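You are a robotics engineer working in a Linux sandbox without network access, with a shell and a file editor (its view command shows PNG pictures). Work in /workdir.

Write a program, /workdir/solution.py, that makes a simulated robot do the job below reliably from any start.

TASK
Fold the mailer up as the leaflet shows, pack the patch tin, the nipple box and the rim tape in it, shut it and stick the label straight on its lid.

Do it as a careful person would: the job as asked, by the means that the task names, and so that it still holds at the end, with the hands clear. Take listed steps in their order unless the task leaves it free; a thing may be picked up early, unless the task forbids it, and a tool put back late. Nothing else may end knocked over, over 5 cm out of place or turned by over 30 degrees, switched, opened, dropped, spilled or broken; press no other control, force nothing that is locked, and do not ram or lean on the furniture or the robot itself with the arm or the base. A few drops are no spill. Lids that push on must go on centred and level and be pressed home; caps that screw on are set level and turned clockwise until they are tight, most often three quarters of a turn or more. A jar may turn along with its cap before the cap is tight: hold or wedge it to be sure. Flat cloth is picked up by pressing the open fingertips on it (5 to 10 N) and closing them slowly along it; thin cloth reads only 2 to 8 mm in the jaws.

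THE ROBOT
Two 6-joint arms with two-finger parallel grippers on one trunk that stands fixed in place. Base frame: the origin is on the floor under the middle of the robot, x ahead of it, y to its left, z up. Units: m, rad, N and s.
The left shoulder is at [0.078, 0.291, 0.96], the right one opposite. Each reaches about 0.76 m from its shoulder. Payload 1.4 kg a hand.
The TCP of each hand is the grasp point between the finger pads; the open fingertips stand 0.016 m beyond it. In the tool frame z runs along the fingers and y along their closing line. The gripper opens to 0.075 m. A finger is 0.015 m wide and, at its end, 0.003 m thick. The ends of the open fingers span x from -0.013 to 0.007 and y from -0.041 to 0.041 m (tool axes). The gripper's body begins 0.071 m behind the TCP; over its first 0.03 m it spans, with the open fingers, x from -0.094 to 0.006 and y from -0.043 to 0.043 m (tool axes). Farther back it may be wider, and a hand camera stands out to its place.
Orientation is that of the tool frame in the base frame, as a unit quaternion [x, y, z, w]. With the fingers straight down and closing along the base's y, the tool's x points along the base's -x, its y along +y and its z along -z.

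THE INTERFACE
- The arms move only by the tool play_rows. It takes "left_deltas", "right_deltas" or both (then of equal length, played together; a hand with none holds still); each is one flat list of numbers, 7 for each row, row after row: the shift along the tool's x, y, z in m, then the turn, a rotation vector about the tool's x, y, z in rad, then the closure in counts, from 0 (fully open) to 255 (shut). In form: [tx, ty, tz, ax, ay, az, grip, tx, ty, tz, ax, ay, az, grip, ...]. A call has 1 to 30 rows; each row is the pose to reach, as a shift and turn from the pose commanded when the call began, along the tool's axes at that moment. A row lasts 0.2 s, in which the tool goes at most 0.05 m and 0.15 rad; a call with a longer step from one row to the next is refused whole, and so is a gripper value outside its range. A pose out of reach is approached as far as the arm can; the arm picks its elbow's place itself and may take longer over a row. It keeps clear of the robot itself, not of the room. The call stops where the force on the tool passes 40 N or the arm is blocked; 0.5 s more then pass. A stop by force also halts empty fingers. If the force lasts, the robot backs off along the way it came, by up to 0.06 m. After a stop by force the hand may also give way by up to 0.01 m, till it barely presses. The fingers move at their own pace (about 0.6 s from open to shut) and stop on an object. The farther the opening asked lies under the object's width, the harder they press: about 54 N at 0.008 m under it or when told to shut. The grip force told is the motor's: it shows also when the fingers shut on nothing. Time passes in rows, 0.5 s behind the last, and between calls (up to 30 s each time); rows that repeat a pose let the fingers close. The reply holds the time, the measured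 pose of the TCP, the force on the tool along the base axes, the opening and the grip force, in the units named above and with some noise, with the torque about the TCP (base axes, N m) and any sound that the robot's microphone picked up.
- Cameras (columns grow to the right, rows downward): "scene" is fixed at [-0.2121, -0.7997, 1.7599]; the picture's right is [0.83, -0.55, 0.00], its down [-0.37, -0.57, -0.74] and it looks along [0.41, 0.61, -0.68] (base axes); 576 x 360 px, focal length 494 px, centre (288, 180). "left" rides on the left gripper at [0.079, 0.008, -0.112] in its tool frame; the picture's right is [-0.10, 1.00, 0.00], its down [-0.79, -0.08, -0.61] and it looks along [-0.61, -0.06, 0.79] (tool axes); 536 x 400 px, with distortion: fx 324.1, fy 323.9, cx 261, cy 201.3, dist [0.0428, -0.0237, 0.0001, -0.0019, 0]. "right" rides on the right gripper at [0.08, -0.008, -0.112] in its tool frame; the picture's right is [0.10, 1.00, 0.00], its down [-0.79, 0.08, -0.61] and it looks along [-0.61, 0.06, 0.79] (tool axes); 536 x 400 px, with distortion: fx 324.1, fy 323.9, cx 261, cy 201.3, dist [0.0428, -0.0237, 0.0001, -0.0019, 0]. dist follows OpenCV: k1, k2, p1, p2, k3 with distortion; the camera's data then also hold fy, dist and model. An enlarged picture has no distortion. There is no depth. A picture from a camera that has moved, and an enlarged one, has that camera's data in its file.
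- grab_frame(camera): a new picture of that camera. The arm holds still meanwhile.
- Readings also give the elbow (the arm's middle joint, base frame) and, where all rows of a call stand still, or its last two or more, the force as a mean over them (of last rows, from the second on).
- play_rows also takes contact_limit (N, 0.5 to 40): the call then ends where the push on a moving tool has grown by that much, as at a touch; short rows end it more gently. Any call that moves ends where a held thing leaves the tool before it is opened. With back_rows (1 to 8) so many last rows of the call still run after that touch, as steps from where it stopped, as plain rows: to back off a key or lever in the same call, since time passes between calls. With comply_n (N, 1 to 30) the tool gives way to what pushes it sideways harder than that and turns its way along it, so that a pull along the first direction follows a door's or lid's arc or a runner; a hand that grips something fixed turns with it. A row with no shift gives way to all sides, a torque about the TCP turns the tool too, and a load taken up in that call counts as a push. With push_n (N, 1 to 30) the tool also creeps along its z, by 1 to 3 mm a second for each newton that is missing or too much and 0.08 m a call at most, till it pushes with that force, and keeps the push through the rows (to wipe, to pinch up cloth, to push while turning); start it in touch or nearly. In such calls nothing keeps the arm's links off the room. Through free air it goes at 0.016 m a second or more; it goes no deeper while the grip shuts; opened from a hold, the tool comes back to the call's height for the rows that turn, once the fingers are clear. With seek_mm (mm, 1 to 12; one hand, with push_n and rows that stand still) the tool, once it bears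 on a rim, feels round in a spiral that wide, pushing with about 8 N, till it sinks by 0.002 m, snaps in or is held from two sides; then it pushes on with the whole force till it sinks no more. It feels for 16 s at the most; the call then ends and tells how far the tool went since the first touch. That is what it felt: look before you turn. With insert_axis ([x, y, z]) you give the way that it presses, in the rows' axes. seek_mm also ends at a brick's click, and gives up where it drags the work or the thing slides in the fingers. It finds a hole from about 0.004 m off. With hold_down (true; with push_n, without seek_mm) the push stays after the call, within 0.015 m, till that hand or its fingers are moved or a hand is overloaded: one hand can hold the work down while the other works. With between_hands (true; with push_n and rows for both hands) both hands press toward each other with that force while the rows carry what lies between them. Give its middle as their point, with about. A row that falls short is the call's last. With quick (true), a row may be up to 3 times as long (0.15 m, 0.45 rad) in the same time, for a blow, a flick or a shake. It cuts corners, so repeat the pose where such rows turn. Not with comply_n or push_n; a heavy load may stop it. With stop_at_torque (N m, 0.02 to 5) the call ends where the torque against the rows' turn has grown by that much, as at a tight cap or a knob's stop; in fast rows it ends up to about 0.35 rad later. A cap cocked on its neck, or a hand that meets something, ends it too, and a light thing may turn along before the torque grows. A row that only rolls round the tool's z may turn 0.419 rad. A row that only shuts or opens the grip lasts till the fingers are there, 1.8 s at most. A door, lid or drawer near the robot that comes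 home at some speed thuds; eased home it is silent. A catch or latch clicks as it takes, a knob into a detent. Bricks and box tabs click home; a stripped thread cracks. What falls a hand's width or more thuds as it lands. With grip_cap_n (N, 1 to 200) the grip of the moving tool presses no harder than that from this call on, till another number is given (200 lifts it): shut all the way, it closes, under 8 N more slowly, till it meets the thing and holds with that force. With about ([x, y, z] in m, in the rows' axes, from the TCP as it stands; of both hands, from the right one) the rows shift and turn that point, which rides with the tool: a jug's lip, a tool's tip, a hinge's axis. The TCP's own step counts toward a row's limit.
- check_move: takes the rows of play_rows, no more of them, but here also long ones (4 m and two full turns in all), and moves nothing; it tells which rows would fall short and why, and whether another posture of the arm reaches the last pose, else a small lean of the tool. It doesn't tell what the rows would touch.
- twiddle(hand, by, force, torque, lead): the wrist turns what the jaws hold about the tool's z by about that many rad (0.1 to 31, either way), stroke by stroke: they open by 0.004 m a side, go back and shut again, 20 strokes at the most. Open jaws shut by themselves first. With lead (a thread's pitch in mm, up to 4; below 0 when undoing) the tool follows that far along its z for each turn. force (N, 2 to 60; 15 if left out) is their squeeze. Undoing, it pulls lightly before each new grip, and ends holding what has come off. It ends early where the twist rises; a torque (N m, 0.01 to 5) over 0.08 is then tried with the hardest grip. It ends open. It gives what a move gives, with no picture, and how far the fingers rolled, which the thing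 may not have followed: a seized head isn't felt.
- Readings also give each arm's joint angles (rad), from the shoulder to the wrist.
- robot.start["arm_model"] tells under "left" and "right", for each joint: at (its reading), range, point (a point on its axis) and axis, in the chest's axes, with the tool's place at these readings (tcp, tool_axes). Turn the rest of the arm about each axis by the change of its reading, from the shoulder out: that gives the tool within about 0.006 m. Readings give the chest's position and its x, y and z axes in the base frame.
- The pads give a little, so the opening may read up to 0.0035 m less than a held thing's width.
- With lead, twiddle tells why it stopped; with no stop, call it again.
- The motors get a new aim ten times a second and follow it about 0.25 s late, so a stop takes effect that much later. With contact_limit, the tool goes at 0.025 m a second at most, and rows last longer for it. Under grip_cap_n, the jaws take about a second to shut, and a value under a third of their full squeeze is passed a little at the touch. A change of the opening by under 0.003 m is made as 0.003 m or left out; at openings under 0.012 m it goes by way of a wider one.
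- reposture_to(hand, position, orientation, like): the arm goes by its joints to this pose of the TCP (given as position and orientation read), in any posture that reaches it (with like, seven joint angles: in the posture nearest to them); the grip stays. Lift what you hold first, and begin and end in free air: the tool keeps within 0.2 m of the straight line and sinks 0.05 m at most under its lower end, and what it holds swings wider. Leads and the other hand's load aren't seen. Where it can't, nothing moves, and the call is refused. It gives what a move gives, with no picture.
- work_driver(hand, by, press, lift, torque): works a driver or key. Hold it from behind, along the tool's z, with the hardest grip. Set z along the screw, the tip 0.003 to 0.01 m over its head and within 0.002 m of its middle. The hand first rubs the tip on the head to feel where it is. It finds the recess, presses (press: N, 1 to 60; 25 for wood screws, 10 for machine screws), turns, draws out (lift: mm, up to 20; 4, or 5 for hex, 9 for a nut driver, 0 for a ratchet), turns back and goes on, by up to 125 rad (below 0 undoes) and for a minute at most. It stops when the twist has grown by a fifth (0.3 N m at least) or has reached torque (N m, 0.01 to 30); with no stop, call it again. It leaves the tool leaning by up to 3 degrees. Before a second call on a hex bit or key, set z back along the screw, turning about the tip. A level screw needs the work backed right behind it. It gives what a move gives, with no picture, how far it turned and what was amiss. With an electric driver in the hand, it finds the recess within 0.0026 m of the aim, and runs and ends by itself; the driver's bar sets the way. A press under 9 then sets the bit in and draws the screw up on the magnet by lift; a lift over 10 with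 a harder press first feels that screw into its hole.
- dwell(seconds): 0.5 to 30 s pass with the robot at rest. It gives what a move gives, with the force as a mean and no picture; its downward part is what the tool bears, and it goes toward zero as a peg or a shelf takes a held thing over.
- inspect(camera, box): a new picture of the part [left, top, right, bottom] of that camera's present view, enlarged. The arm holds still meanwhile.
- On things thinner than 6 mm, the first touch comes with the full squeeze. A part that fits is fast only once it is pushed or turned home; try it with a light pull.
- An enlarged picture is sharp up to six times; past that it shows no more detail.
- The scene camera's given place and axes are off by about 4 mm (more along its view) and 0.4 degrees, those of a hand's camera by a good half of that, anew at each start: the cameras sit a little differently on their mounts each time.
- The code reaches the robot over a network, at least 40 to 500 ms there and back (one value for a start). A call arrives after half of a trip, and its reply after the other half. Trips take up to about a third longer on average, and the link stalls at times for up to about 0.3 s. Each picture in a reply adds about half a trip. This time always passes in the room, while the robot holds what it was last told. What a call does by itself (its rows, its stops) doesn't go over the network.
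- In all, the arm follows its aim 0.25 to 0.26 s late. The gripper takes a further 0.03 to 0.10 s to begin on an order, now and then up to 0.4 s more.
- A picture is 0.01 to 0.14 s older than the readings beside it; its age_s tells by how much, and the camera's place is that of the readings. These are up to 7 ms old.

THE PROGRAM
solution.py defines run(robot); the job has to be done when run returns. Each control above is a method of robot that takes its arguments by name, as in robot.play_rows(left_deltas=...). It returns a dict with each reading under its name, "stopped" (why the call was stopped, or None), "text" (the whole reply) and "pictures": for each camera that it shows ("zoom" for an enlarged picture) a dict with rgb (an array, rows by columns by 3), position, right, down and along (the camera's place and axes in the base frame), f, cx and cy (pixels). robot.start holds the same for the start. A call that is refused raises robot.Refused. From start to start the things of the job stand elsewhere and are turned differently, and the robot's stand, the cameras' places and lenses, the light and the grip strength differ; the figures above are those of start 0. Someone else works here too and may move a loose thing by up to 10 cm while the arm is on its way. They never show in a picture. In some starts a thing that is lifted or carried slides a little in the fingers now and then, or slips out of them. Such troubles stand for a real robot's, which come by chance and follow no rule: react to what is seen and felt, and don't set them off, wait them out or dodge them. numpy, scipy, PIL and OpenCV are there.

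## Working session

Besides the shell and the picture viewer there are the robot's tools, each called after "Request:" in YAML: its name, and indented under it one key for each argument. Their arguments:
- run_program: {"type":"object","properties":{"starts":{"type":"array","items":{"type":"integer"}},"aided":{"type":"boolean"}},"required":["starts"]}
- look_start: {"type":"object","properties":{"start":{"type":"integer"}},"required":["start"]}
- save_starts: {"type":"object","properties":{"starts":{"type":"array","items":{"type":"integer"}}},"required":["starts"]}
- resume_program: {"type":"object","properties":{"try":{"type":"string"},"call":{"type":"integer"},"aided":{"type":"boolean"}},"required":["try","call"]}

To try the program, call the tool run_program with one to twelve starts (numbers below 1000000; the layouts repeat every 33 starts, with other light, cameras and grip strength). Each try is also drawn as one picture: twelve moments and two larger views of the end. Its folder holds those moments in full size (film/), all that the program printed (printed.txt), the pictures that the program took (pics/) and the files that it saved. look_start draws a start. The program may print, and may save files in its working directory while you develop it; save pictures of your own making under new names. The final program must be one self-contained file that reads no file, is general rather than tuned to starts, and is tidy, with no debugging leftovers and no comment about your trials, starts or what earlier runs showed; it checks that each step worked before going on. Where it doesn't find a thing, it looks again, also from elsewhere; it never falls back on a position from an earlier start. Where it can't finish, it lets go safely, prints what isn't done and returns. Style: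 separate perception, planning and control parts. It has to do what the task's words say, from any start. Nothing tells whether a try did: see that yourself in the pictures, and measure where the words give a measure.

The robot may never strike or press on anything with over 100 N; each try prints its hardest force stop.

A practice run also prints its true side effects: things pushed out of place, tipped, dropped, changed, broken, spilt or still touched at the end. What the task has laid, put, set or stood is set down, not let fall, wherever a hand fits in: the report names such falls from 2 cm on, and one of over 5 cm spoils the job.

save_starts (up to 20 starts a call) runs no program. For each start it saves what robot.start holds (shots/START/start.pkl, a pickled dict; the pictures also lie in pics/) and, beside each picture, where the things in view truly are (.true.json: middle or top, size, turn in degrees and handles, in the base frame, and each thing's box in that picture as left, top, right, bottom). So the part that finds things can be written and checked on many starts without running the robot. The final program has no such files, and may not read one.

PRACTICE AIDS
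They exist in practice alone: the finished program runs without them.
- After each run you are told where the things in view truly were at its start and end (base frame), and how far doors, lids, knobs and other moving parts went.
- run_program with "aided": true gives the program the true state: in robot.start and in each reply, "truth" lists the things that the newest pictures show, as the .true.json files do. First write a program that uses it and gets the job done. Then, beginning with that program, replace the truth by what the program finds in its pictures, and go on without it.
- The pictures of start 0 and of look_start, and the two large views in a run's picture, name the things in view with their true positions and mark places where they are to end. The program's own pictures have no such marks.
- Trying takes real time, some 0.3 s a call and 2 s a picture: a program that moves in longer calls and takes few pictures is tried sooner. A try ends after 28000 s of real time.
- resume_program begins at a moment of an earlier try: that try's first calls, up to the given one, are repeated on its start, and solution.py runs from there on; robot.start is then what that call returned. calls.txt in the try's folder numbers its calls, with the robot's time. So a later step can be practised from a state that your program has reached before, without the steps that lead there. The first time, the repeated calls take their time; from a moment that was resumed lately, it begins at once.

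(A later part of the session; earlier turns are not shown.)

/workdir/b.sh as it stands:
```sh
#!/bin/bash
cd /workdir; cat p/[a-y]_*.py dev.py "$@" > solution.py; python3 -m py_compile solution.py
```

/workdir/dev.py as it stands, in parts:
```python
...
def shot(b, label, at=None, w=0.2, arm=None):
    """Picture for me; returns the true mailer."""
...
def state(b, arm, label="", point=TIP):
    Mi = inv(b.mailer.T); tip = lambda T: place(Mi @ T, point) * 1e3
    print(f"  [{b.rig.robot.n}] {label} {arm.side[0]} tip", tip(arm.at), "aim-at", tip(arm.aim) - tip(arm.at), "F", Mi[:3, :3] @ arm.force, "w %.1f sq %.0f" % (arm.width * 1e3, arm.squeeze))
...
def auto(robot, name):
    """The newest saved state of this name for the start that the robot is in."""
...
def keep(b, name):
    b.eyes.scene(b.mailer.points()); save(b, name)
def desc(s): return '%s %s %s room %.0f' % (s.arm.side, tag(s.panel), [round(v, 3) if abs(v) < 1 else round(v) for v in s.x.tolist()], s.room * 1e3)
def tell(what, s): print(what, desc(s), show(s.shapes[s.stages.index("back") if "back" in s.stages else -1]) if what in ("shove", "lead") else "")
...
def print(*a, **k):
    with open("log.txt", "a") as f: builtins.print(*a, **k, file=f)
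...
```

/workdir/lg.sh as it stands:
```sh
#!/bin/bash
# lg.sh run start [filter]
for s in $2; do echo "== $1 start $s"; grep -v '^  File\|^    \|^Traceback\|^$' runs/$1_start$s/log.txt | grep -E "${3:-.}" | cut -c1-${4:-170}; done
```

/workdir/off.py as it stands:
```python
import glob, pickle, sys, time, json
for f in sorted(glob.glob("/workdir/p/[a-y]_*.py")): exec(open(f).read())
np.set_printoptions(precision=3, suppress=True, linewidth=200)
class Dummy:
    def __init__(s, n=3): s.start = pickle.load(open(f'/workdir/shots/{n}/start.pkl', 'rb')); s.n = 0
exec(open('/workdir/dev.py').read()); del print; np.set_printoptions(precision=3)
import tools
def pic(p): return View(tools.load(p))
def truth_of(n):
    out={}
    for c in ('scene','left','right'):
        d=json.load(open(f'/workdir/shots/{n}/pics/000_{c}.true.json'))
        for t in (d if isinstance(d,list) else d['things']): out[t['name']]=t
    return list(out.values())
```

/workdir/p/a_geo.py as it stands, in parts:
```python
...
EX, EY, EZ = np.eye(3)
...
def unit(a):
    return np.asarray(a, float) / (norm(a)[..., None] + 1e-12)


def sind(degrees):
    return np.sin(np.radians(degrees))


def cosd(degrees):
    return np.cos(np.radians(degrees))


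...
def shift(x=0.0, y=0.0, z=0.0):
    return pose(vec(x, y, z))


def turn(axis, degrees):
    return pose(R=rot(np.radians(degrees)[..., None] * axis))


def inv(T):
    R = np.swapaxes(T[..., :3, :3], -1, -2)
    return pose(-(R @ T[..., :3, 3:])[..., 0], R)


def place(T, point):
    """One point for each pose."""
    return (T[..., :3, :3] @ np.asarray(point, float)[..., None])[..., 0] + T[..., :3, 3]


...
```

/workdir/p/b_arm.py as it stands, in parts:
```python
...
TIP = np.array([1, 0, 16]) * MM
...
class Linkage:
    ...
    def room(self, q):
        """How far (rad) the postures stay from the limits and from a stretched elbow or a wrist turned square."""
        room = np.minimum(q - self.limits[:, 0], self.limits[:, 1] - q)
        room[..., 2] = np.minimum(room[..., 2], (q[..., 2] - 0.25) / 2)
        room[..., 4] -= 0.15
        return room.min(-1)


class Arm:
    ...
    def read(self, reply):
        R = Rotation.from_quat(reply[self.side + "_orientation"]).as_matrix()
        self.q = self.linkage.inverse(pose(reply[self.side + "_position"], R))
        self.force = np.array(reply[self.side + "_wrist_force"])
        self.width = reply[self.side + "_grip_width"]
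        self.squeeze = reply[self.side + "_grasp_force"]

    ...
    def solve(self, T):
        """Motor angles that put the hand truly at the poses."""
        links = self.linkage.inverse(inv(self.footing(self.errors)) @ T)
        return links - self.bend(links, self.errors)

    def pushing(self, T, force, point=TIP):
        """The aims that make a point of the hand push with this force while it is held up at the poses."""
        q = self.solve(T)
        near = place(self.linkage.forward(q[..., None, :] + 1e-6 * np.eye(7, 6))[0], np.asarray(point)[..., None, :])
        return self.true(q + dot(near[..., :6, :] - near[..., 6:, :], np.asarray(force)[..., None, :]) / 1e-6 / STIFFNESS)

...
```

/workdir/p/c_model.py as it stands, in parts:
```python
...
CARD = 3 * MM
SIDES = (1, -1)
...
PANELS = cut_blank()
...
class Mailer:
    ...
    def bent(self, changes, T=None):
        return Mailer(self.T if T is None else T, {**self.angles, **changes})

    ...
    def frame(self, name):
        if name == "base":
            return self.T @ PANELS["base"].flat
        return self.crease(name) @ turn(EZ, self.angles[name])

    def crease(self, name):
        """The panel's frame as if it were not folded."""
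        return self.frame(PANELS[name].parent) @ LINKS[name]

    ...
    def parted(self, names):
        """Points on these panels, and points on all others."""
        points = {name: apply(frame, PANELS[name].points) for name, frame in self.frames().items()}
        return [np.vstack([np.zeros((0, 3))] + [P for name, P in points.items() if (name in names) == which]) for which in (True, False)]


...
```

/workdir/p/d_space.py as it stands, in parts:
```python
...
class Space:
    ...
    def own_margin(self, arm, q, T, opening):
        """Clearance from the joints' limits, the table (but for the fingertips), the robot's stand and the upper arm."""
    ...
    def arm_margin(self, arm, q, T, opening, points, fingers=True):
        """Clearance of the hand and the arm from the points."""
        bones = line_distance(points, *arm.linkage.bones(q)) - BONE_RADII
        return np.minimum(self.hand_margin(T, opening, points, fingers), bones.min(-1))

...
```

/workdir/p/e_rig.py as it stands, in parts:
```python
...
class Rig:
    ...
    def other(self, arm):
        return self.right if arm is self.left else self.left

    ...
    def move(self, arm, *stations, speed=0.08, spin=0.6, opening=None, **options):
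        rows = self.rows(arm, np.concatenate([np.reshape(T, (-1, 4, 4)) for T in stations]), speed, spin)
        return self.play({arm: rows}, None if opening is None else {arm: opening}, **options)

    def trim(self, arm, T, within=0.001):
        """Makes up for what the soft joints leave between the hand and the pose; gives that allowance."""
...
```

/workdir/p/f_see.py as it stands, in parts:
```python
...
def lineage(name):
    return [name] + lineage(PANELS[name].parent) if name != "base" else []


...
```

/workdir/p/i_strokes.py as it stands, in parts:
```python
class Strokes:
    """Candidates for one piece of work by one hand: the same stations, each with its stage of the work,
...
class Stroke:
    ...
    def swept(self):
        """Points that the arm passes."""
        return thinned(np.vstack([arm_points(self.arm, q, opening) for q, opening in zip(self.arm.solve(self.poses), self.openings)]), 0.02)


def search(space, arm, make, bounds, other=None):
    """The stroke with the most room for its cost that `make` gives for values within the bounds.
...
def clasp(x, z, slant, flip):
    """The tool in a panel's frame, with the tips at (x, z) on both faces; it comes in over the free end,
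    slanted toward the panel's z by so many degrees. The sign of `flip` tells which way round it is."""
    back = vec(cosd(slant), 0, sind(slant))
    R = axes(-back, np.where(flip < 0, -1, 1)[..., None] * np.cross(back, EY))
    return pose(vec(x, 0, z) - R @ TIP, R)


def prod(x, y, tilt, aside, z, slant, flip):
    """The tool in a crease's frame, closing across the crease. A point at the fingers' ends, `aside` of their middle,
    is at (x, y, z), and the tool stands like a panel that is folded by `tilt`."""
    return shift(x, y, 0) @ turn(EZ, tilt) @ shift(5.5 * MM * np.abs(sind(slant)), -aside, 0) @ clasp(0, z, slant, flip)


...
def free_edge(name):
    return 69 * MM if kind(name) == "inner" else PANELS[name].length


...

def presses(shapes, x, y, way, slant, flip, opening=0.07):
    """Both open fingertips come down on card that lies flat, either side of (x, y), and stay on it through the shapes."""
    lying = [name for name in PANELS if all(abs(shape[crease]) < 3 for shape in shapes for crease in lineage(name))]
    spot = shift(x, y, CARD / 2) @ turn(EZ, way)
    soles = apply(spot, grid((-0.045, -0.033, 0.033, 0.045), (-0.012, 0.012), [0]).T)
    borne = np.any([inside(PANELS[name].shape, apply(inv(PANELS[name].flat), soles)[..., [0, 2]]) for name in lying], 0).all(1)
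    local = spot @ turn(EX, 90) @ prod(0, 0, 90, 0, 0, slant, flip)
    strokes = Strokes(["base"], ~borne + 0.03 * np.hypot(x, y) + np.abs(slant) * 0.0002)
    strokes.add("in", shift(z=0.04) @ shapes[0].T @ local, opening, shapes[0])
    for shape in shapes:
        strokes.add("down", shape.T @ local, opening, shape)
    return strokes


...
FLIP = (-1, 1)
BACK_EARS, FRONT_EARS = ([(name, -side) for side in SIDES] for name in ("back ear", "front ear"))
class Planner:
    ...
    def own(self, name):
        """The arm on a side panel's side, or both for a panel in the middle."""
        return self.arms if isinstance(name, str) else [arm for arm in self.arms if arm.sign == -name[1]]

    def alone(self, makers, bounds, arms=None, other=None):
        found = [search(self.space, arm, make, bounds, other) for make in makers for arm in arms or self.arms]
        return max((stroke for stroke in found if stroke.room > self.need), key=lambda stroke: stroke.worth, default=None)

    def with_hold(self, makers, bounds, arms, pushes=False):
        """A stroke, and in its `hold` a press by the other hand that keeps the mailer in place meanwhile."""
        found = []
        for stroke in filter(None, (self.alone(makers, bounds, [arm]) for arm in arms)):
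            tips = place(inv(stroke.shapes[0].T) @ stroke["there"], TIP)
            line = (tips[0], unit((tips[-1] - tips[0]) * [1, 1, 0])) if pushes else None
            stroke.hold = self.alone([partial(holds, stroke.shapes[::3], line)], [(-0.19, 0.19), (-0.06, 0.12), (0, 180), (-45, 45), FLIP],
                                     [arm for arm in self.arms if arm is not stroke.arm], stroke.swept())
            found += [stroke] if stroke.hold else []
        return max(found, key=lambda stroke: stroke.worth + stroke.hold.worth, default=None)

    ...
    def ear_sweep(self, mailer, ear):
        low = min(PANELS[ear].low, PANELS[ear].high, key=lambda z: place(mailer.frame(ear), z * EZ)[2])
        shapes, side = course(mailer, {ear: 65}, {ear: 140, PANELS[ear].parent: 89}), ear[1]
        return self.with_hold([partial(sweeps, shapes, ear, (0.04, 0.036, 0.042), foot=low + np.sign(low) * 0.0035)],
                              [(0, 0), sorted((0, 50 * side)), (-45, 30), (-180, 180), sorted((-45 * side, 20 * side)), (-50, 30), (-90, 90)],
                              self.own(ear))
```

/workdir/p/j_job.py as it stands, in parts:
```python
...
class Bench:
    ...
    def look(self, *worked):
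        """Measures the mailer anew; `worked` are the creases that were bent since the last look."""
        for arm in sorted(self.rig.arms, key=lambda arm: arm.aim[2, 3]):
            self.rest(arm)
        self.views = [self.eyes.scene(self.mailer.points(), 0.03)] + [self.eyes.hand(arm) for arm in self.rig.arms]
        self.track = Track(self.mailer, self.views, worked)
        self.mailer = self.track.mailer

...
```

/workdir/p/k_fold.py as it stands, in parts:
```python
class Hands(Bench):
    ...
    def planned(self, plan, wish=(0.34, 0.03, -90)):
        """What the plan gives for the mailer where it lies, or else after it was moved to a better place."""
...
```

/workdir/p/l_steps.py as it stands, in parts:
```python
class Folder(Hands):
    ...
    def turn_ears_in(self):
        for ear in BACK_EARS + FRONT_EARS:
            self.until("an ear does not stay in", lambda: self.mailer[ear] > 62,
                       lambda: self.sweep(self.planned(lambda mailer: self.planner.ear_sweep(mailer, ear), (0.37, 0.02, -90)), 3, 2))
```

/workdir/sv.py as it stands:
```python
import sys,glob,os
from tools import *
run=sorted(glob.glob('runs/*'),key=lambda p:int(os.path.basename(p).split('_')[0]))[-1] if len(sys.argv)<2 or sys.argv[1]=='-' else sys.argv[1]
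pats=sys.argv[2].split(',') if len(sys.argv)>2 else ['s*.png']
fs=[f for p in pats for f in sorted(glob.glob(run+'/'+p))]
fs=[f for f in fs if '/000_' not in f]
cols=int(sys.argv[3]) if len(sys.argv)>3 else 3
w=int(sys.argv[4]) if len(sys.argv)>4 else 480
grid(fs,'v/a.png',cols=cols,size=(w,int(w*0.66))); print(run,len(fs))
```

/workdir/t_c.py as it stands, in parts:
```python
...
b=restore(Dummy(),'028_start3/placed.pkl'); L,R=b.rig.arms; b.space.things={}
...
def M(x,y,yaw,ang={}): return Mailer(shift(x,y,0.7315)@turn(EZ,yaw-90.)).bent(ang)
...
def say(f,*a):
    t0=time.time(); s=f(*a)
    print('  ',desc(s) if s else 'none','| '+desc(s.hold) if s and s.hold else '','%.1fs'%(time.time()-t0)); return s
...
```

```bash
cd /workdir && python3 - <<'EOF'
s=open('p/i_strokes.py').read()
new='''def rolled(side, outer, over):
    """The angles of a side wall whose top and inner wall are bent over by so much together."""
    return {("outer", side): outer, ("top", side): over / 2, ("inner", side): over / 2}


def rolls(mailer, side, z, slant, flip):
    """The shut fingers lift the inner wall and carry it over the outer wall. On the way they open, so that one comes to
    stand behind the outer wall, and then they close the two walls on each other."""
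    name, C = ("inner", side), mailer.crease(("outer", side))
    strokes = Strokes([name] + [(part, side) for part in ("top", "outer", "front ear", "back ear")], np.abs(slant) * 0.0001 + np.abs(z) * 0.05)

    def add(stage, corner, tilt, opening, aside, shape):
        strokes.add(stage, C @ prod(*corner, tilt, aside, z, slant, flip), opening, shape)

    def face(shape, reach):
        return place(inv(C) @ shape.frame(name), [reach, -CARD / 2, 0])[:2]

    edge = face(mailer, free_edge(name))
    add("in", (edge[0] + 0.012, 0.006), 55, 0.0, 0.003, mailer)
    add("under", (edge[0] - 0.3 * edge[1] - 0.008, 0.005), 55, 0.0, 0.003, mailer)
    for outer, over, depth in ((8, 30, 0.032), (20, 40, 0.036), (32, 48, 0.036), (45, 55, 0.036), (58, 62, 0.036), (70, 70, 0.036), (80, 80, 0.036), (87, 95, 0.036)):
        shape, tilt, opening = mailer.bent(rolled(side, outer, over)), np.interp(outer, (30, 70), (55, 62)), np.interp(outer, (40, 65), (0, 0.05))
        corner = face(shape, free_edge(name) - depth)
        if outer + over < tilt + 10:
            corner = face(shape, free_edge(name)) - depth * np.array([cosd(tilt + 10), sind(tilt + 10)])
        add("over", corner, tilt, opening, opening / 2 + 0.003, shape)
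    for over, reach, tilt in ((115, 0.034, 64), (135, 0.037, 70), (150, 0.042, 77), (165, 0.048, 84), (178, 0.052, 90)):
        shape = mailer.bent(rolled(side, 90, over))
        corner = face(shape, reach)
        opening = (CARD / 2 - corner[0]) / sind(tilt)
        add("close", corner, tilt, opening, opening / 2, shape)
    strokes.add("out", shift(z=0.06) @ strokes.stations[-1][1], 0.03, shape)
    return strokes


def presses('''
s=s.replace("def presses(",new,1)
s=s.replace('''    def with_hold(self, makers, bounds, arms, pushes=False):''','''    def with_hold(self, makers, bounds, arms, pushes=False, span=0.19):''')
s=s.replace("[(-0.19, 0.19), (-0.06, 0.12), (0, 180), (-45, 45), FLIP]","[(-span, span), (-0.06, 0.12), (0, 180), (-45, 45), FLIP]")
s=s.replace('''            tips = place(inv(stroke.shapes[0].T) @ stroke["there"], TIP)
            line = (tips[0], unit((tips[-1] - tips[0]) * [1, 1, 0])) if pushes else None
''','''            tips = place(inv(stroke.shapes[0].T) @ stroke.poses, TIP)
            line = (tips[2], unit((tips[2] - tips[1]) * [1, 1, 0])) if pushes else None
''')
s+='''
    def roll(self, mailer, side):
        return self.with_hold([partial(rolls, mailer, side)], [(-0.042, 0.042), (-30, 30), FLIP], self.own(("outer", side)), span=0.06)
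'''
s=s.replace("{ear: 140, PANELS[ear].parent: 89}","{ear: 145, PANELS[ear].parent: 89}")
open('p/i_strokes.py','w').write(s)
s=open('p/l_steps.py').read()
s=s.replace("(0.37, 0.02, -90)), 3, 2))","(0.37, 0.02, -90)), 1, 2))")
open('p/l_steps.py','w').write(s)
EOF
cat > t1.py <<'EOF'
exec(open('/workdir/t_c.py').read())
ears={e:82 for e in BACK_EARS+FRONT_EARS}
for x,y,a in ((0.33,-0.02,4),(0.37,0.02,0),(0.40,0.02,0)):
    print(x)
    m=M(x,y,a,{'front':80,'back':76,**ears})
    for side in SIDES:
        say(PL.pinch,m,('inner',side))
        s=say(PL.roll,m.bent(rolled(side,0,22)),side); m=m.bent({**rolled(side,90,180),'front':86,'back':86})
        if x==0.37 and side==1: print([(st[0],round(o*1e3))+tuple((place(inv(m.T)@T,TIP)*1e3).round().astype(int).tolist()) for st,T,o in zip(s.stages,s.poses,s.openings)])
EOF
python3 t1.py
```

```text
0.33
   none  1.1s
   right iR [0.019, 9, 0.456] room 16 | left base [-0.06, 0.032, 163, -38, -0.906] room 4 1.1s
   none  0.9s
   none  0.5s
0.37
   none  0.9s
   none  1.1sTraceback (most recent call last):
  File "/workdir/t1.py", line 9, in <module>
    if x==0.37 and side==1: print([(st[0],round(o*1e3))+tuple((place(inv(m.T)@T,TIP)*1e3).round().astype(int).tolist()) for st,T,o in zip(s.stages,s.poses,s.openings)])
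                                                                                                                                          ^^^^^^^^
AttributeError: 'NoneType' object has no attribute 'stages'
```

```bash
cd /workdir && cat >> t_c.py <<'EOF'
def why(make,bounds,arm,other=None):
    s=search(b.space,arm,make,bounds,other); explain(s,other); return s
def explain(s,other=None):
    arm=s.arm; rows=[]
    for stage,T,op,sh in zip(s.stages,s.poses,s.openings,s.shapes):
        q=arm.solve(T); lim=np.minimum(q-arm.linkage.limits[:,0],arm.linkage.limits[:,1]-q); lim[2]=min(lim[2],(q[2]-.25)/2); lim[4]-=.15
        c=[(arm.linkage.room(q)*0.12-1e-6,'joint%d'%lim.argmin()),(b.space.own_margin(arm,q,T,op),'own')]
        for n in PANELS:
            P=sh.parted([n])[0]; t=n in s.strokes.touched; P=P if t else P[P[:,2]>0.735]
            if len(P): c.append((b.space.arm_margin(arm,q,T,op,P,not t),tag(n)))
        for n,P in b.space.things.items(): c.append((b.space.arm_margin(arm,q,T,op,P),n))
        if other is not None: c.append((b.space.arm_margin(arm,q,T,op,other)-0.018,'other'))
        c.sort(); rows+=[(v,f'{n}@{stage}{len(rows)//2}') for v,n in c[:2]]
    seen={}
    for v,n in sorted(rows): seen.setdefault(n.split('@')[0],f'{n} {v*1e3:.0f}')
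    print('   ',desc(s),'cost %.3f'%np.broadcast_to(s.strokes.cost,len(s.strokes.stations[0][1]))[s.index],list(seen.values())[:4])
EOF
cat > t1.py <<'EOF'
exec(open('/workdir/t_c.py').read())
ears={e:82 for e in BACK_EARS+FRONT_EARS}
for x,y,a in ((0.33,-0.02,4),(0.37,0.02,0),(0.40,0.02,0)):
    print(x)
    m=M(x,y,a,{'front':80,'back':76,**ears})
    for side in SIDES:
        arm=R if side>0 else L
        why(partial(pinches,m,('inner',side),45),[(-0.008,0.008),(-20,20),FLIP],arm)
        s=why(partial(rolls,m.bent(rolled(side,0,22)),side),[(-0.042, 0.042), (-30, 30), FLIP],arm)
        why(partial(holds,s.shapes[::3],None),[(-0.06,0.06), (-0.06, 0.12), (0, 180), (-45, 45), FLIP],L if side>0 else R,s.swept())
        m=m.bent({**rolled(side,90,180),'front':86,'back':86})
EOF
python3 t1.py
```

```text
0.33
    right iR [-0.002, 11, 0.904] room -8 cost 0.004 ['beR@roll7 -13', 'feR@roll7 -6', 'lid@roll6 -4', 'flap@roll6 -4']
    right iR [0.019, 9, 0.456] room 16 cost 0.002 ['lid@close14 16', 'wR@close13 16', 'own@under1 33', 'flap@over7 33']
    left base [-0.06, 0.032, 163, -38, -0.906] room 4 cost 0.010 ['beL@in0 4', 'feL@down1 4', 'other@in0 5']
    left iL [0.001, -20, -1] room -8 cost 0.008 ['feL@roll7 -9', 'beL@roll7 -5', 'lid@roll6 -4', 'wL@roll6 -3']
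    left iL [0.018, -30, -0.232] room 1 cost 0.004 ['lid@close13 1', 'wL@close14 1', 'own@in0 1', 'flap@out15 6']
    right base [-0.039, -0.038, 178, -0.301, 0.548] room -10 cost 0.002 ['other@down1 -45', 'feL@down1 -9', 'joint5@in0 -4']
0.37
    right iR [-0.001, 10, 0.158] room -8 cost 0.004 ['beR@roll7 -13', 'back@roll7 -7', 'wR@roll6 -4', 'lid@roll6 -3']
    right iR [0.019, 9, 0.456] room 16 cost 0.002 ['lid@close14 16', 'wR@close13 16', 'own@under1 33', 'flap@over7 33']
    left base [-0.06, 0.029, 161, -38, -0.943] room 2 cost 0.010 ['feL@down1 2', 'beL@down1 3', 'other@in0 6']
    left iL [0.006, 15, -0.262] room -10 cost 0.006 ['wL@out8 -15', 'flap@roll7 -10', 'joint3@out8 -4', 'beL@roll6 6']
    left iL [-0.014, -23, -0.499] room 16 cost 0.003 ['wL@close14 16', 'lid@close13 16', 'flap@out15 19', 'own@under1 31']
    right base [-0.004, -0.003, 107, -8, -0.139] room -10 cost 0.002 ['other@down1 -48', 'iL@down3 -15', 'flap@down1 -14']
0.4
    right iR [0.007, 8, 0.437] room -8 cost 0.003 ['beR@roll7 -13', 'feR@roll7 -9', 'lid@roll6 -4', 'flap@roll6 -2']
    right iR [0.019, 9, 0.456] room 16 cost 0.002 ['lid@close14 16', 'wR@close13 16', 'own@under1 33', 'flap@over7 33']
    left base [-0.06, 0.034, 167, -37, -1] room 3 cost 0.009 ['other@in0 3', 'front@down1 3', 'wL@down1 4', 'beL@in0 4']
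    left iL [0.007, 10, -0.365] room -10 cost 0.004 ['wL@out8 -23', 'flap@roll7 -21', 'lid@roll6 -3', 'beL@roll5 19']
    left iL [-0.014, -23, -0.499] room 16 cost 0.003 ['wL@close14 16', 'lid@close13 16', 'flap@out15 19', 'own@under1 31']
    right base [-0.017, 0.019, 162, 19, 1] room -11 cost 0.005 ['other@down1 -45', 'flap@down1 -33']
```

```bash
cd /workdir && python3 - <<'EOF'
s=open('p/i_strokes.py').read()
old=s[s.index("def rolls("):s.index("def presses(")]
new='''def tipped(mailer, side, angle=7):
    """The mailer raised at one side, about the other side's lower edge."""
    edge = shift(-side * PANELS["base"].length)
    changes = {("outer", -side): max(angle, mailer["outer", -side]), ("outer", side): -3}
    return mailer.bent(changes, mailer.T @ edge @ turn(EY, -side * angle) @ inv(edge))


def rolls(mailer, side, z, slant, flip):
    """The shut fingers go under the side panel of the tipped mailer, lift the inner wall and carry it over the outer wall.
    On the way they open, so that one comes to stand behind the outer wall, and then they close the two walls on each other."""
    name, C = ("inner", side), mailer.crease(("outer", side))
    strokes = Strokes([name] + [(part, side) for part in ("top", "outer", "front ear", "back ear")], np.abs(slant) * 0.0001 + np.abs(z) * 0.05)

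    def add(stage, corner, tilt, opening, aside, shape):
        strokes.add(stage, C @ prod(*corner, tilt, aside, z, slant, flip), opening, shape)

    def face(shape, reach):
        return place(inv(C) @ shape.frame(name), [reach, -CARD / 2, 0])[:2]

    start = mailer if mailer["outer", side] + mailer[name] > 12 else tipped(mailer, side)
    edge = face(start, free_edge(name))
    add("in", (edge[0] + 0.012, 0.008), 52, 0.0, 0.003, start)
    add("under", (edge[0] - 0.3 * edge[1] - 0.012, 0.008), 52, 0.0, 0.003, start)
    for outer, over in ((14, 8), (22, 22), (32, 38), (45, 52), (58, 62), (70, 70), (80, 80), (87, 95)):
        shape, tilt, opening = mailer.bent(rolled(side, outer, over)), np.interp(outer, (30, 70), (52, 62)), np.interp(outer, (45, 68), (0, 0.05))
        way = max(outer + over, tilt + 10)
        corner = face(shape, free_edge(name)) - 0.036 * np.array([cosd(way), sind(way)])
        add("lift" if outer < 20 else "over", corner, tilt, opening, opening / 2 + 0.003, shape)
    for over, reach, tilt in ((115, 0.034, 64), (135, 0.037, 70), (150, 0.042, 77), (165, 0.048, 84), (178, 0.052, 90)):
        shape = mailer.bent(rolled(side, 90, over))
        corner = face(shape, reach)
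        opening = (CARD / 2 - corner[0]) / sind(tilt)
        add("close", corner, tilt, opening, opening / 2, shape)
    strokes.add("out", shift(z=0.06) @ strokes.stations[-1][1], 0.03, shape)
    return strokes


def grips(mailer, wall, shapes, z, slant, flip):
    """The jaws take the front wall or a finished side wall from above and keep it through the shapes."""
    single = wall == "front"
    touched = [wall] if single else [(part, wall[1]) for part in ("outer", "top", "inner", "front ear", "back ear")]
    strokes = Strokes(touched, np.abs(slant) * 0.0001 + single * (np.abs(z) < 0.028))
    grip = shift(y=0 if single else PANELS["top", 1].length / 2) @ clasp(0.048, z, slant, flip)
    strokes.add("in", mailer.frame(wall) @ shift(0.04) @ grip, 0.036, mailer)
    strokes.add("over", mailer.frame(wall) @ grip, 0.036, mailer)
    for shape in shapes:
        strokes.add("there", shape.frame(wall) @ grip, 0.01, shape)
    strokes.add("out", shape.frame(wall) @ shift(0.04) @ grip, 0.036, shape)
    return strokes


'''
s=s.replace(old,new)
old=s[s.index("    def roll(self"):]
new='''    def roll(self, mailer, side):
        """The roll of a side wall, while the other hand holds the front wall or the finished wall."""
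        wall, (arm,) = ("outer", -side) if mailer["inner", -side] > 80 else "front", self.own(("outer", side))
        upright = mailer.bent({wall: 89})
        stroke = self.alone([partial(rolls, upright, side)], [(-0.042, 0.042), (-30, 30), FLIP], [arm])
        if stroke:
            half = 0.07 if wall == "front" else 0.042
            stroke.hold = self.alone([partial(grips, mailer, wall, [upright, stroke.shapes[0], stroke.shapes[-1]])],
                                     [(-half, half), (-45, 45), FLIP], self.own(("outer", -side)), stroke.swept())
        return stroke if stroke and stroke.hold else None
'''
s=s.replace(old,new)
s=s.replace("pushes=False, span=0.19):","pushes=False):").replace("[(-span, span), (-0.06, 0.12)","[(-0.19, 0.19), (-0.06, 0.12)")
open('p/i_strokes.py','w').write(s)
EOF
cat > t1.py <<'EOF'
exec(open('/workdir/t_c.py').read())
ears={e:82 for e in BACK_EARS+FRONT_EARS}
for x,y,a in ((0.33,-0.02,4),(0.37,0.02,0),(0.37,-0.08,0),(0.40,0.02,0)):
  for order in (SIDES,SIDES[::-1]):
    print(x,y)
    m=M(x,y,a,{'front':80,'back':76,**ears})
    for side in order:
        s=say(PL.roll,m,side); m=m.bent({**rolled(side,90,180),'front':86,'back':86})
        if s and (x,y)==(0.37,0.02) and side==order[0]==1: print([(st[0],round(o*1e3))+tuple((place(inv(m.T)@T,TIP)*1e3).round().astype(int).tolist()) for st,T,o in zip(s.stages,s.poses,s.openings)])
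EOF
python3 t1.py
```

```text
0.33 -0.02
   right iR [0.019, 9, 0.456] room 16 | left front [0.049, 29, 0.597] room 16 1.6s
   none  0.6s
0.33 -0.02
   left iL [-0.012, -9, -0.052] room 10 | right front [-0.045, -31, -0.943] room 16 1.2s
   right iR [0.025, 17, 0.452] room 16 | left oL [0.03, -45, -0.911] room 11 1.6s
0.37 0.02
   right iR [0.019, 9, 0.456] room 16 | left front [0.047, 30, 0.613] room 16 1.5s
[('i', 0, 250, -19, 7), ('u', 0, 217, -19, 7), ('l', 0, 216, -19, 11), ('o', 0, 198, -19, 45), ('o', 0, 170, -19, 73), ('o', 0, 142, -19, 90), ('o', 28, 127, -19, 90), ('o', 50, 112, -19, 85), ('o', 50, 92, -19, 78), ('o', 50, 79, -19, 66), ('c', 43, 71, -19, 55), ('c', 37, 73, -19, 45), ('c', 31, 75, -19, 37), ('c', 22, 79, -19, 28), ('c', 12, 84, -19, 22), ('o', 30, 84, -19, 82)]
   left iL [-0.014, -23, -0.499] room 16 | right oR [0.025, 27, 0.213] room 16 1.7s
0.37 0.02
   left iL [-0.008, -15, -0.843] room 16 | right front [-0.046, -31, -0.513] room 16 1.5s
   right iR [0.023, 18, 0.546] room 16 | left oL [-0.014, -37, -0.18] room 17 1.8s
0.37 -0.08
   right iR [0.018, 9, 0.454] room 16 | left front [0.046, 31, 0.042] room 16 1.5s
   left iL [-0.021, -19, -0.273] room 16 | right oR [0.025, 27, 0.991] room 16 2.0s
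0.37 -0.08
   left iL [-0.017, -10, -0.824] room 16 | right front [-0.046, -32, -0.471] room 16 1.6s
   right iR [0.023, 18, 0.546] room 16 | left oL [-0.02, -29, -0.137] room 16 1.9s
0.4 0.02
   right iR [0.019, 9, 0.456] room 16 | left front [0.041, 36, 0.282] room 16 1.5s
   left iL [-0.014, -23, -0.499] room 16 | right oR [0.026, 23, 0.195] room 16 1.9s
0.4 0.02
   left iL [-0.008, -15, -0.843] room 16 | right front [-0.046, -31, -0.513] room 16 1.5s
   right iR [0.023, 18, 0.546] room 16 | left oL [-0.02, -32, -0.511] room 16 1.8s
```

```bash
cd /workdir && python3 - <<'EOF'
s=open('p/k_fold.py').read()
s+='''
    @contextlib.contextmanager
    def gripped(self, hold):
        """One hand holds the mailer by a wall while the other works."""
        rig, arm = self.rig, hold.arm
        tell("grip", hold)
        self.reach(hold)
        rig.trim(arm, hold["in"][0], 0.002)
        rig.move(arm, hold["over"], hold["there"][0], speed=0.04)
        rig.trim(arm, hold["there"][0])
        rig.grip(arm, 0, grip_cap_n=30)
        self.holder = arm
        try:
            yield
        finally:
            self.holder = None
            rig.move(arm, hold["there"][-1])
            rig.grip(arm, hold.opening("out"))
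            rig.move(arm, hold["out"])

    def roll(self, stroke):
        """Raises a side wall, rolls its top and inner wall over the ears and presses the tabs home."""
        rig, arm, hold = self.rig, stroke.arm, stroke.hold
        tell("roll", stroke)
        at = [90 * stroke.panel[1], 0, 50]
        with self.gripped(hold):
            rig.move(hold.arm, hold["there"][1], speed=0.03, spin=0.2)
            self.reach(stroke)
            rig.trim(arm, stroke["in"][0], 0.002); shot(self, "in", at)
            rig.move(arm, stroke["under"], stroke["lift"], speed=0.04); shot(self, "lift", at)
            rig.move(hold.arm, hold.arm.pushing(hold["there"][0], -6 * EZ), speed=0.03, spin=0.2); shot(self, "down", at)
            for stage, T, opening, shape in zip(stroke.stages, stroke.poses, stroke.openings, stroke.shapes):
                if stage in ("over", "close"):
                    rig.move(arm, T, speed=0.05, opening=opening, grip_cap_n=25); state(self, arm, "plan %d %d" % (shape["outer", stroke.panel[1]], shape[stroke.panel])); shot(self, stage, at)
            rig.grip(arm, 0); state(self, arm); shot(self, "shut", at)
            rig.grip(arm, 0, grip_cap_n=50); state(self, arm); shot(self, "shut", at)
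            rig.grip(arm, stroke.opening("out")); shot(self, "open", at)
            rig.move(arm, stroke["out"])
        self.mailer = stroke.shapes[-1]
        self.look(*lineage(stroke.panel))
'''
open('p/k_fold.py','w').write(s)
EOF
cat > x/h3.py <<'EOF'

@guarded
def run(robot):
    b = auto(robot, "walls")
    b.turn_ears_in(); keep(b, "ears")
    b.roll(b.planned(lambda m: b.planner.roll(m, 1), (0.37, 0.02, -90))); keep(b, "roll1")
EOF
./b.sh x/h3.py
```

```text
(no output)
```

Request:
resume_program:
  try: "039_start15"
  call: 154
  aided: true

```text
start 15: the program ran to its end; ended at 639 s after 153 calls; force stops 0; side effects: none; picture: runs/043_start15/film.png
truly, at the start (base frame, m): mailer middle [0.409, -0.049, 0.731], turned -115.0 degrees; patch tin middle [0.408, -0.476, 0.742], turned -153.0 degrees; mailer inside top [0.413, -0.051, 0.733], turned -115.0 degrees; nipple box middle [0.379, -0.41, 0.742], turned -162.0 degrees; rim tape middle [0.354, -0.34, 0.742], turned -157.0 degrees; label middle [0.332, 0.328, 0.805], turned -93.0 degrees; blue nipple driver middle [0.412, 0.49, 0.796], turned -90.0 degrees; label feeder middle [0.369, 0.326, 0.767], turned -93.0 degrees; driver holder middle [0.41, 0.49, 0.753], turned -90.0 degrees; mailer right inner wall middle [0.323, -0.234, 0.731], turned to 0.0 degrees (shut 90.0, open 0.0); spares tray middle [0.38, -0.407, 0.736], turned -157.0 degrees; mailer right wall top middle [0.339, -0.199, 0.731], turned to 0.0 degrees (shut 90.0, open 0.0); plug rack middle [0.285, 0.53, 0.741], turned -90.0 degrees; mailer right outer wall middle [0.356, -0.163, 0.731], turned to -0.0 degrees (shut 90.0, open 0.0); mailer right back ear middle [0.446, -0.188, 0.731],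 turned to 0.0 degrees (shut 90.0, open 0.0); mailer right front ear middle [0.28, -0.11, 0.731], turned to -0.0 degrees (shut 90.0, open 0.0)
truly, at the end (base frame, m): mailer middle [0.391, -0.005, 0.731], turned -106.0 degrees; patch tin middle [0.408, -0.476, 0.742], turned -153.0 degrees; mailer inside top [0.395, -0.006, 0.733], turned -106.0 degrees; nipple box middle [0.379, -0.41, 0.742], turned -162.0 degrees; rim tape middle [0.354, -0.34, 0.742], turned -157.0 degrees; label middle [0.332, 0.328, 0.805], turned -93.0 degrees; mailer right inner wall middle [0.362, -0.104, 0.812], turned to 68.3 degrees (shut 90.0, open 0.0); mailer right wall top middle [0.354, -0.134, 0.792], turned to 33.2 degrees (shut 90.0, open 0.0); mailer right lid wing middle [0.449, -0.13, 0.855], turned to 0.3 degrees (shut 90.0, open 0.0); mailer left front ear middle [0.383, 0.09, 0.768], turned to 81.3 degrees (shut 90.0, open 0.0); mailer left lid wing middle [0.506, 0.071, 0.854], turned to 0.1 degrees (shut 90.0, open 0.0); mailer right outer wall middle [0.36, -0.112, 0.76], turned to 50.7 degrees (shut 90.0, open 0.0); mailer right front ear middle [0.334, -0.08, 0.768], turned to 83.5 degrees (shut 90.0, open 0.0); mailer left back ear middle [0.455, 0.069, 0.772], turned to 81.1 degrees (shut 90.0, open 0.0); label feeder middle [0.369, 0.326, 0.767], turned -93.0 degrees; mailer right back ear middle [0.406, -0.101, 0.772], turned to 81.1 degrees (shut 90.0, open 0.0)
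truly, parts that move: mailer right inner wall turns from 90 (shut) to 0 (open) degrees: 0 at the start, 0 to 123.6 on the way, 68.3 at the end; mailer right wall top turns from 90 (shut) to 0 (open) degrees: 0 at the start, 0 to 63.9 on the way, 33.2 at the end; mailer right outer wall turns from 90 (shut) to 0 (open) degrees: -0 at the start, -0 to 90.4 on the way, 50.7 at the end; mailer right back ear turns from 90 (shut) to 0 (open) degrees: 0 at the start, -1.1 to 143.8 on the way, 81.1 at the end; mailer right front ear turns from 90 (shut) to 0 (open) degrees: -0 at the start, -8.5 to 143.3 on the way, 83.5 at the end; mailer right lid wing turns from 90 (shut) to 0 (open) degrees: 0.3 at the start, 0.3 to 0.3 on the way, 0.3 at the end; mailer left lid wing turns from 90 (shut) to 0 (open) degrees: 0.1 at the start, 0.1 to 0.1 on the way, 0.1 at the end; mailer tuck flap turns from 90 (shut) to 0 (open) degrees: 0 at the start, 0 to 0 on the way, 0 at the end
real 399 s, cpu 84 s
```

```bash
cd /workdir && ./lg.sh 043 15 '' 150 | grep -v "^hold\|^sweep"
```

```text
== 043 start 15
from /workdir/runs/039_start15/walls.pkl
  [159] swept l tip [-52.8  30.6   9.1] aim-at [1.9 2.7 1.4] F [-1.9 -1.5  1.4] w 0.0 sq 0
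  [160] swept: true front=84 back=79 feR=-8 feL=-8 beL=144 at 328.1,-18.5,4.1 
[169] t=339 s2: at 330.7,-19.1,4.1 front=82 back=76 feR=-9 beR=-3 feL=-9 beL=81 iL=4 0.68 
  [174] swept r tip [52.7 30.2  8. ] aim-at [-0.9  2.7  1.9] F [ 2.  -0.2  2.3] w 0.0 sq 28
  [175] swept: true front=84 back=78 feR=-8 beR=144 feL=-8 beL=81 at 328.1,-18.6,4.1 
[184] t=374 s4: at 331.1,-18.9,4.1 front=82 back=80 feR=-10 beR=86 feL=-9 beL=78 iL=4 0.69 WRONG beR=81
lead left front [0.425, 11, 0.99] room 43 at 370.0,-20.0,4.0 front=82 back=80 lid=-2 feR=-8 beR=81 feL=-8 beL=81 tL=2 iL=4
  [189] led l tip [ 21.9 -24.4  50.5] aim-at [0.4 2.1 0.6] F [4.9 2.1 0.7] w 2.7 sq 29
  [190] led: true front=83 back=75 feR=-8 beR=81 feL=-8 beL=81 at 367.6,-20.5,4.3 
[197] t=408 s6: at 369.6,-21.2,4.5 front=81 back=76 feR=-10 beR=81 feL=-8 beL=79 0.67 
lead left front [0.745, 12, 0.01] room 42 at 370.0,0.0,0.0 front=81 back=76 lid=-2 feR=-8 beR=81 feL=-8 beL=81 tL=1
  [201] led l tip [-57.8 -60.   50. ] aim-at [-1.7 -0.1  0.6] F [ 3.2  2.6 -0.1] w 2.7 sq 29
  [202] led: true front=81 back=74 feR=-8 beR=81 feL=-8 beL=81 at 367.9,-0.3,0.4 
[209] t=455 s8: at 370.3,-1.6,0.5 front=79 back=76 lid=-3 feR=-7 beR=79 feL=-8 beL=78 0.65 
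  [215] swept l tip [-59.5 -35.5   4.5] aim-at [5.6 5.3 3.4] F [-9.1 -0.7  5.2] w 0.0 sq 16
  [216] swept: true front=97 back=74 feR=-8 beR=81 feL=17 beL=81 at 387.1,-15.2,-12.3 
[225] t=495 s10: at 388.4,-13.8,-13.1 front=83 back=74 feR=-7 beR=79 beL=77 0.62 WRONG feL=5 beL=81
  [230] swept l tip [-55.2 -26.8   6.8] aim-at [ 1.5 -3.1  1.5] F [-1.   2.5  2.2] w 0.0 sq 16
  [231] swept: true front=83 back=74 feR=-8 beR=81 feL=144 beL=81 at 387.6,-12.6,-13.5 
[240] t=530 s12: at 389.7,-15.3,-13.9 front=80 back=75 feR=-8 beR=78 feL=85 beL=77 0.66 WRONG beL=81
  [245] swept r tip [ 56.3 -28.2   6. ] aim-at [-2.1 -1.4  1.8] F [0.4 1.  0.8] w 0.4 sq 0
  [246] swept: true front=83 feR=143 beR=81 feL=82 beL=81 at 387.7,-12.7,-13.5 
[255] t=571 s14: at 387.8,-15.2,-13.4 front=79 back=75 beR=77 feL=75 beL=76 wL=-4 0.58 WRONG feL=82 feR=81 beL=81
SAVED ears after call 256 t=571
roll right iR [0.022, 4, 0.58] room 13 
grip left front [0.041, 38, 0.85] room 16 
  [263] in: true front=89 back=74 feR=81 feL=81 beL=81 oL=6 at 386.9,-9.4,-13.1 
  [265] lift: true front=90 back=74 feR=81 oR=3 feL=81 beL=81 oL=5 at 388.5,-4.4,-12.8 
  [267] down: true front=90 back=74 feR=81 oR=8 tR=5 iR=5 feL=81 beL=81 at 388.0,-5.7,-12.9 
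  [268] plan 22 11 r tip [202.7 -21.8  40.3] aim-at [-4.7 -0.1  4.3] F [ 2.1  0.2 -0.5] w 0.4 sq 0
  [269] over: true front=90 back=74 feR=81 oR=12 tR=16 iR=15 feL=81 beL=81 at 388.0,-5.6,-12.9 
  [270] plan 32 19 r tip [172.8 -22.5  70.8] aim-at [-3.   0.6  2.2] F [ 2.4  0.6 -1.9] w 0.4 sq 0
  [271] over: true front=89 back=74 feR=81 beR=81 oR=22 tR=30 iR=13 feL=81 beL=81 at 388.0,-5.8,-12.9 
  [272] plan 45 26 r tip [145.2 -22.8  87.4] aim-at [-3.   0.9  2.2] F [ 2.3 -0.5 -1.5] w 0.4 sq 0
  [273] over: true front=89 feR=83 beR=81 oR=34 tR=42 iR=14 feL=81 beL=81 at 388.2,-5.9,-12.8 
  [274] plan 58 31 r tip [128.2 -23.1  88.6] aim-at [-1.4  1.1  0.9] F [ 2.4 -1.6  1.2] w 28.5 sq 0
  [275] over: true front=89 feR=86 beR=81 oR=57 tR=36 iR=10 feL=81 beL=81 at 388.3,-5.8,-12.8 
  [276] plan 70 35 r tip [114.  -23.4  83.9] aim-at [-1.9  1.5  0.8] F [ 2.4 -3.   1. ] w 50.3 sq 0
  [277] over: true front=89 feR=88 beR=85 oR=76 tR=28 iR=6 feL=81 beL=81 at 388.3,-5.9,-12.8 
  [278] plan 80 40 r tip [ 91.7 -23.5  78.6] aim-at [ 0.3  1.5 -0.9] F [2.7 0.8 3.4] w 50.3 sq 0
  [279] over: true front=89 feR=90 beR=92 oR=90 tR=30 iR=6 feL=81 beL=81 at 388.2,-5.8,-12.8 
  [280] plan 87 47 r tip [ 81.4 -24.   66.9] aim-at [-2.2  2.  -1.6] F [4.9 2.9 7.2] w 50.3 sq 0
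  [281] over: true front=89 feR=90 beR=98 oR=90 tR=64 iR=17 feL=81 beL=81 at 388.2,-5.8,-12.9 
  [282] plan 90 57 r tip [ 66.2 -23.5  59.2] aim-at [ 4.4  1.5 -4.6] F [2.1 0.4 4.7] w 43.3 sq 0
  [283] close: true front=89 feR=90 beR=99 oR=90 tR=64 iR=41 feL=81 beL=81 at 388.2,-5.8,-12.9 
  [284] plan 90 67 r tip [ 65.4 -22.6  50.2] aim-at [ 7.1  0.7 -5.6] F [ 1.3 -1.7  3.1] w 37.1 sq 1
  [285] close: true front=89 back=74 feR=90 beR=95 oR=90 tR=56 iR=70 feL=81 beL=81 at 388.1,-5.8,-12.8 
  [286] plan 90 75 r tip [ 67.2 -22.3  40.9] aim-at [ 7.5  0.4 -4.8] F [ 2.  -1.2  5.8] w 31.2 sq 1
  [287] close: true front=89 back=74 feR=89 beR=89 oR=89 tR=47 iR=98 feL=81 beL=81 at 388.0,-5.7,-12.9 
  [288] plan 90 82 r tip [ 69.8 -23.1  36.5] aim-at [ 9.   1.2 -9.3] F [ 3.1  0.1 21. ] w 25.0 sq 20
  [289] close: true front=89 back=74 feR=90 beR=89 oR=89 tR=45 iR=110 feL=81 beL=81 at 388.0,-5.8,-12.9 
  [290] plan 90 89 r tip [ 72.7 -25.   33.4] aim-at [ 11.3   3.  -11.7] F [ 0.8  2.9 25.9] w 22.2 sq 21
  [291] close: true front=89 back=74 feR=90 beR=89 oR=90 tR=45 iR=113 feL=81 beL=81 at 388.0,-5.8,-12.9 
  [292]  r tip [ 72.8 -24.9  33.4] aim-at [ 11.2   3.  -11.7] F [ 0.2  1.8 26.2] w 22.2 sq 21
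  [293] shut: true front=89 back=74 feR=90 beR=89 oR=90 tR=45 iR=113 feL=81 beL=81 at 388.0,-5.8,-12.9 
  [294]  r tip [ 74.7 -23.9  32.2] aim-at [  9.3   1.9 -10.5] F [ 0.8  1.4 24.4] w 15.2 sq 31
  [295] shut: true front=89 back=75 feR=90 beR=90 oR=90 tR=50 iR=124 feL=81 beL=81 at 388.1,-5.8,-12.8 
  [297] open: true front=89 back=75 feR=90 beR=89 oR=90 tR=40 iR=114 feL=81 beL=81 at 387.8,-7.8,-12.9 
[306] t=631 s33: at 391.5,-6.8,-16.0 front=85 back=76 feR=73 beR=80 oR=51 tR=51 iR=53 feL=82 beL=75 0.54 WRONG iR=68 tR=33 feR=84 beL=81
SAVED roll1 after call 307 t=631
```

```bash
cd /workdir && cat > t1.py <<'EOF'
exec(open('/workdir/t_c.py').read())
ears={e:82 for e in BACK_EARS+FRONT_EARS}
for x,y,a in ((0.35,-0.02,0),(0.37,0.02,0),(0.37,-0.08,0),(0.40,0.02,0),(0.43,0.02,0)):
  for side in SIDES:
    print(x,y,side)
    m=M(x,y,a,{'front':85,'back':76,**ears}); ear=('back ear',-side); arm,h=(R,L) if side>0 else (L,R)
    up=m.bent({'back':91,ear:96})
    s=why(partial(rolls,up,side),[(-0.042, 0.042), (-30, 30), FLIP],arm)
    t=why(partial(turnings,m,ear,0,[m,up,s.shapes[0],s.shapes[-1]],[s.shapes[-1]]),[(0,1),(-100,100),FLIP],h,s.swept())
    print('      tip',(place(inv(m.T)@t['there'][1],TIP)*1e3).round())
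EOF
python3 t1.py; python3 sv.py runs/043_start15 's2[1357]_*.png,s3[03]_*.png' 3 440
```

```text
0.35 -0.02 1
    right iR [0.011, 30, 0.965] room 14 cost 0.004 ['own@close12 14', 'wR@close11 14', 'oR@close14 15', 'flap@out15 15']
    left beL [0.749, 27, -0.351] room 6 cost 0.000 ['other@back6 6', 'feL@back6 6', 'own@out8 7', 'back@over1 18']
      tip [-83.  35.  50.]
0.35 -0.02 -1
    left iL [-0.012, -29, -0.932] room 14 cost 0.004 ['wL@close11 14', 'own@in0 14', 'flap@out15 15', 'lid@close12 15']
    right beR [0.248, -33, 0.593] room 10 cost 0.000 ['own@out8 10', 'other@back6 11', 'back@open7 12', 'feR@back6 13']
      tip [83. 38. 50.]
0.37 0.02 1
    right iR [0.012, 30, 0.135] room 15 cost 0.004 ['oR@close14 15', 'front@close14 15', 'lid@close11 15', 'flap@out15 15']
    left beL [0.733, 28, -0.837] room 7 cost 0.000 ['feL@there4 7', 'other@back6 8', 'back@over1 18', 'front@out8 19']
      tip [-83.  34.  50.]
0.37 0.02 -1
    left iL [-0.012, -29, -0.945] room 15 cost 0.004 ['front@close14 15', 'wL@close11 15', 'flap@out15 15', 'oL@close14 15']
    right beR [0.272, -36, 0.965] room 13 cost 0.000 ['back@open7 13', 'other@back6 13', 'feR@back6 14', 'wR@over1 15']
      tip [83. 37. 49.]
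0.37 -0.08 1
    right iR [0.012, 30, 0.135] room 15 cost 0.004 ['oR@close14 15', 'front@close14 15', 'lid@close11 15', 'flap@out15 15']
    left beL [0.753, 31, -0.868] room 8 cost 0.000 ['feL@back6 8', 'other@back6 8', 'back@there4 18', 'wL@over1 23']
      tip [-83.  34.  49.]
0.37 -0.08 -1
    left iL [-0.012, -29, -0.554] room 15 cost 0.004 ['front@close14 15', 'wL@close11 15', 'oL@close14 15', 'flap@out15 15']
    right beR [0.273, -36, 0.813] room 13 cost 0.000 ['back@open7 13', 'other@back6 13', 'feR@back6 14', 'wR@over1 16']
      tip [83. 37. 50.]
0.4 0.02 1
    right iR [0.012, 30, 0.135] room 15 cost 0.004 ['oR@close14 15', 'front@close14 15', 'lid@close11 15', 'flap@out15 15']
    left beL [0.745, 32, -0.402] room 8 cost 0.000 ['feL@back6 8', 'other@back6 8', 'back@there4 18', 'wL@over1 23']
      tip [-82.  34.  49.]
0.4 0.02 -1
    left iL [-0.012, -29, -0.141] room 15 cost 0.004 ['front@close14 15', 'oL@close14 15', 'wL@close11 15', 'flap@out15 15']
    right beR [0.273, -37, 0.721] room 13 cost 0.000 ['back@open7 13', 'lid@open7 13', 'wR@over1 13', 'feR@out8 15']
      tip [83. 37. 49.]
0.43 0.02 1
    right iR [0.012, 30, 0.135] room 15 cost 0.004 ['oR@close14 15', 'front@close14 15', 'lid@close11 15', 'flap@out15 15']
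    left beL [0.776, 32, -0.094] room 12 cost 0.000 ['other@back6 12', 'back@open7 12', 'feL@back6 13', 'wL@over1 19']
      tip [-83.  38.  51.]
0.43 0.02 -1
    left iL [-0.012, -29, -0.136] room 15 cost 0.004 ['front@close14 15', 'oL@close14 15', 'wL@close11 15', 'flap@out15 15']
    right beR [0.273, -37, 0.721] room 13 cost 0.000 ['back@open7 13', 'lid@open7 13', 'wR@over1 13', 'feR@out8 15']
      tip [83. 37. 49.]
runs/043_start15 6
```

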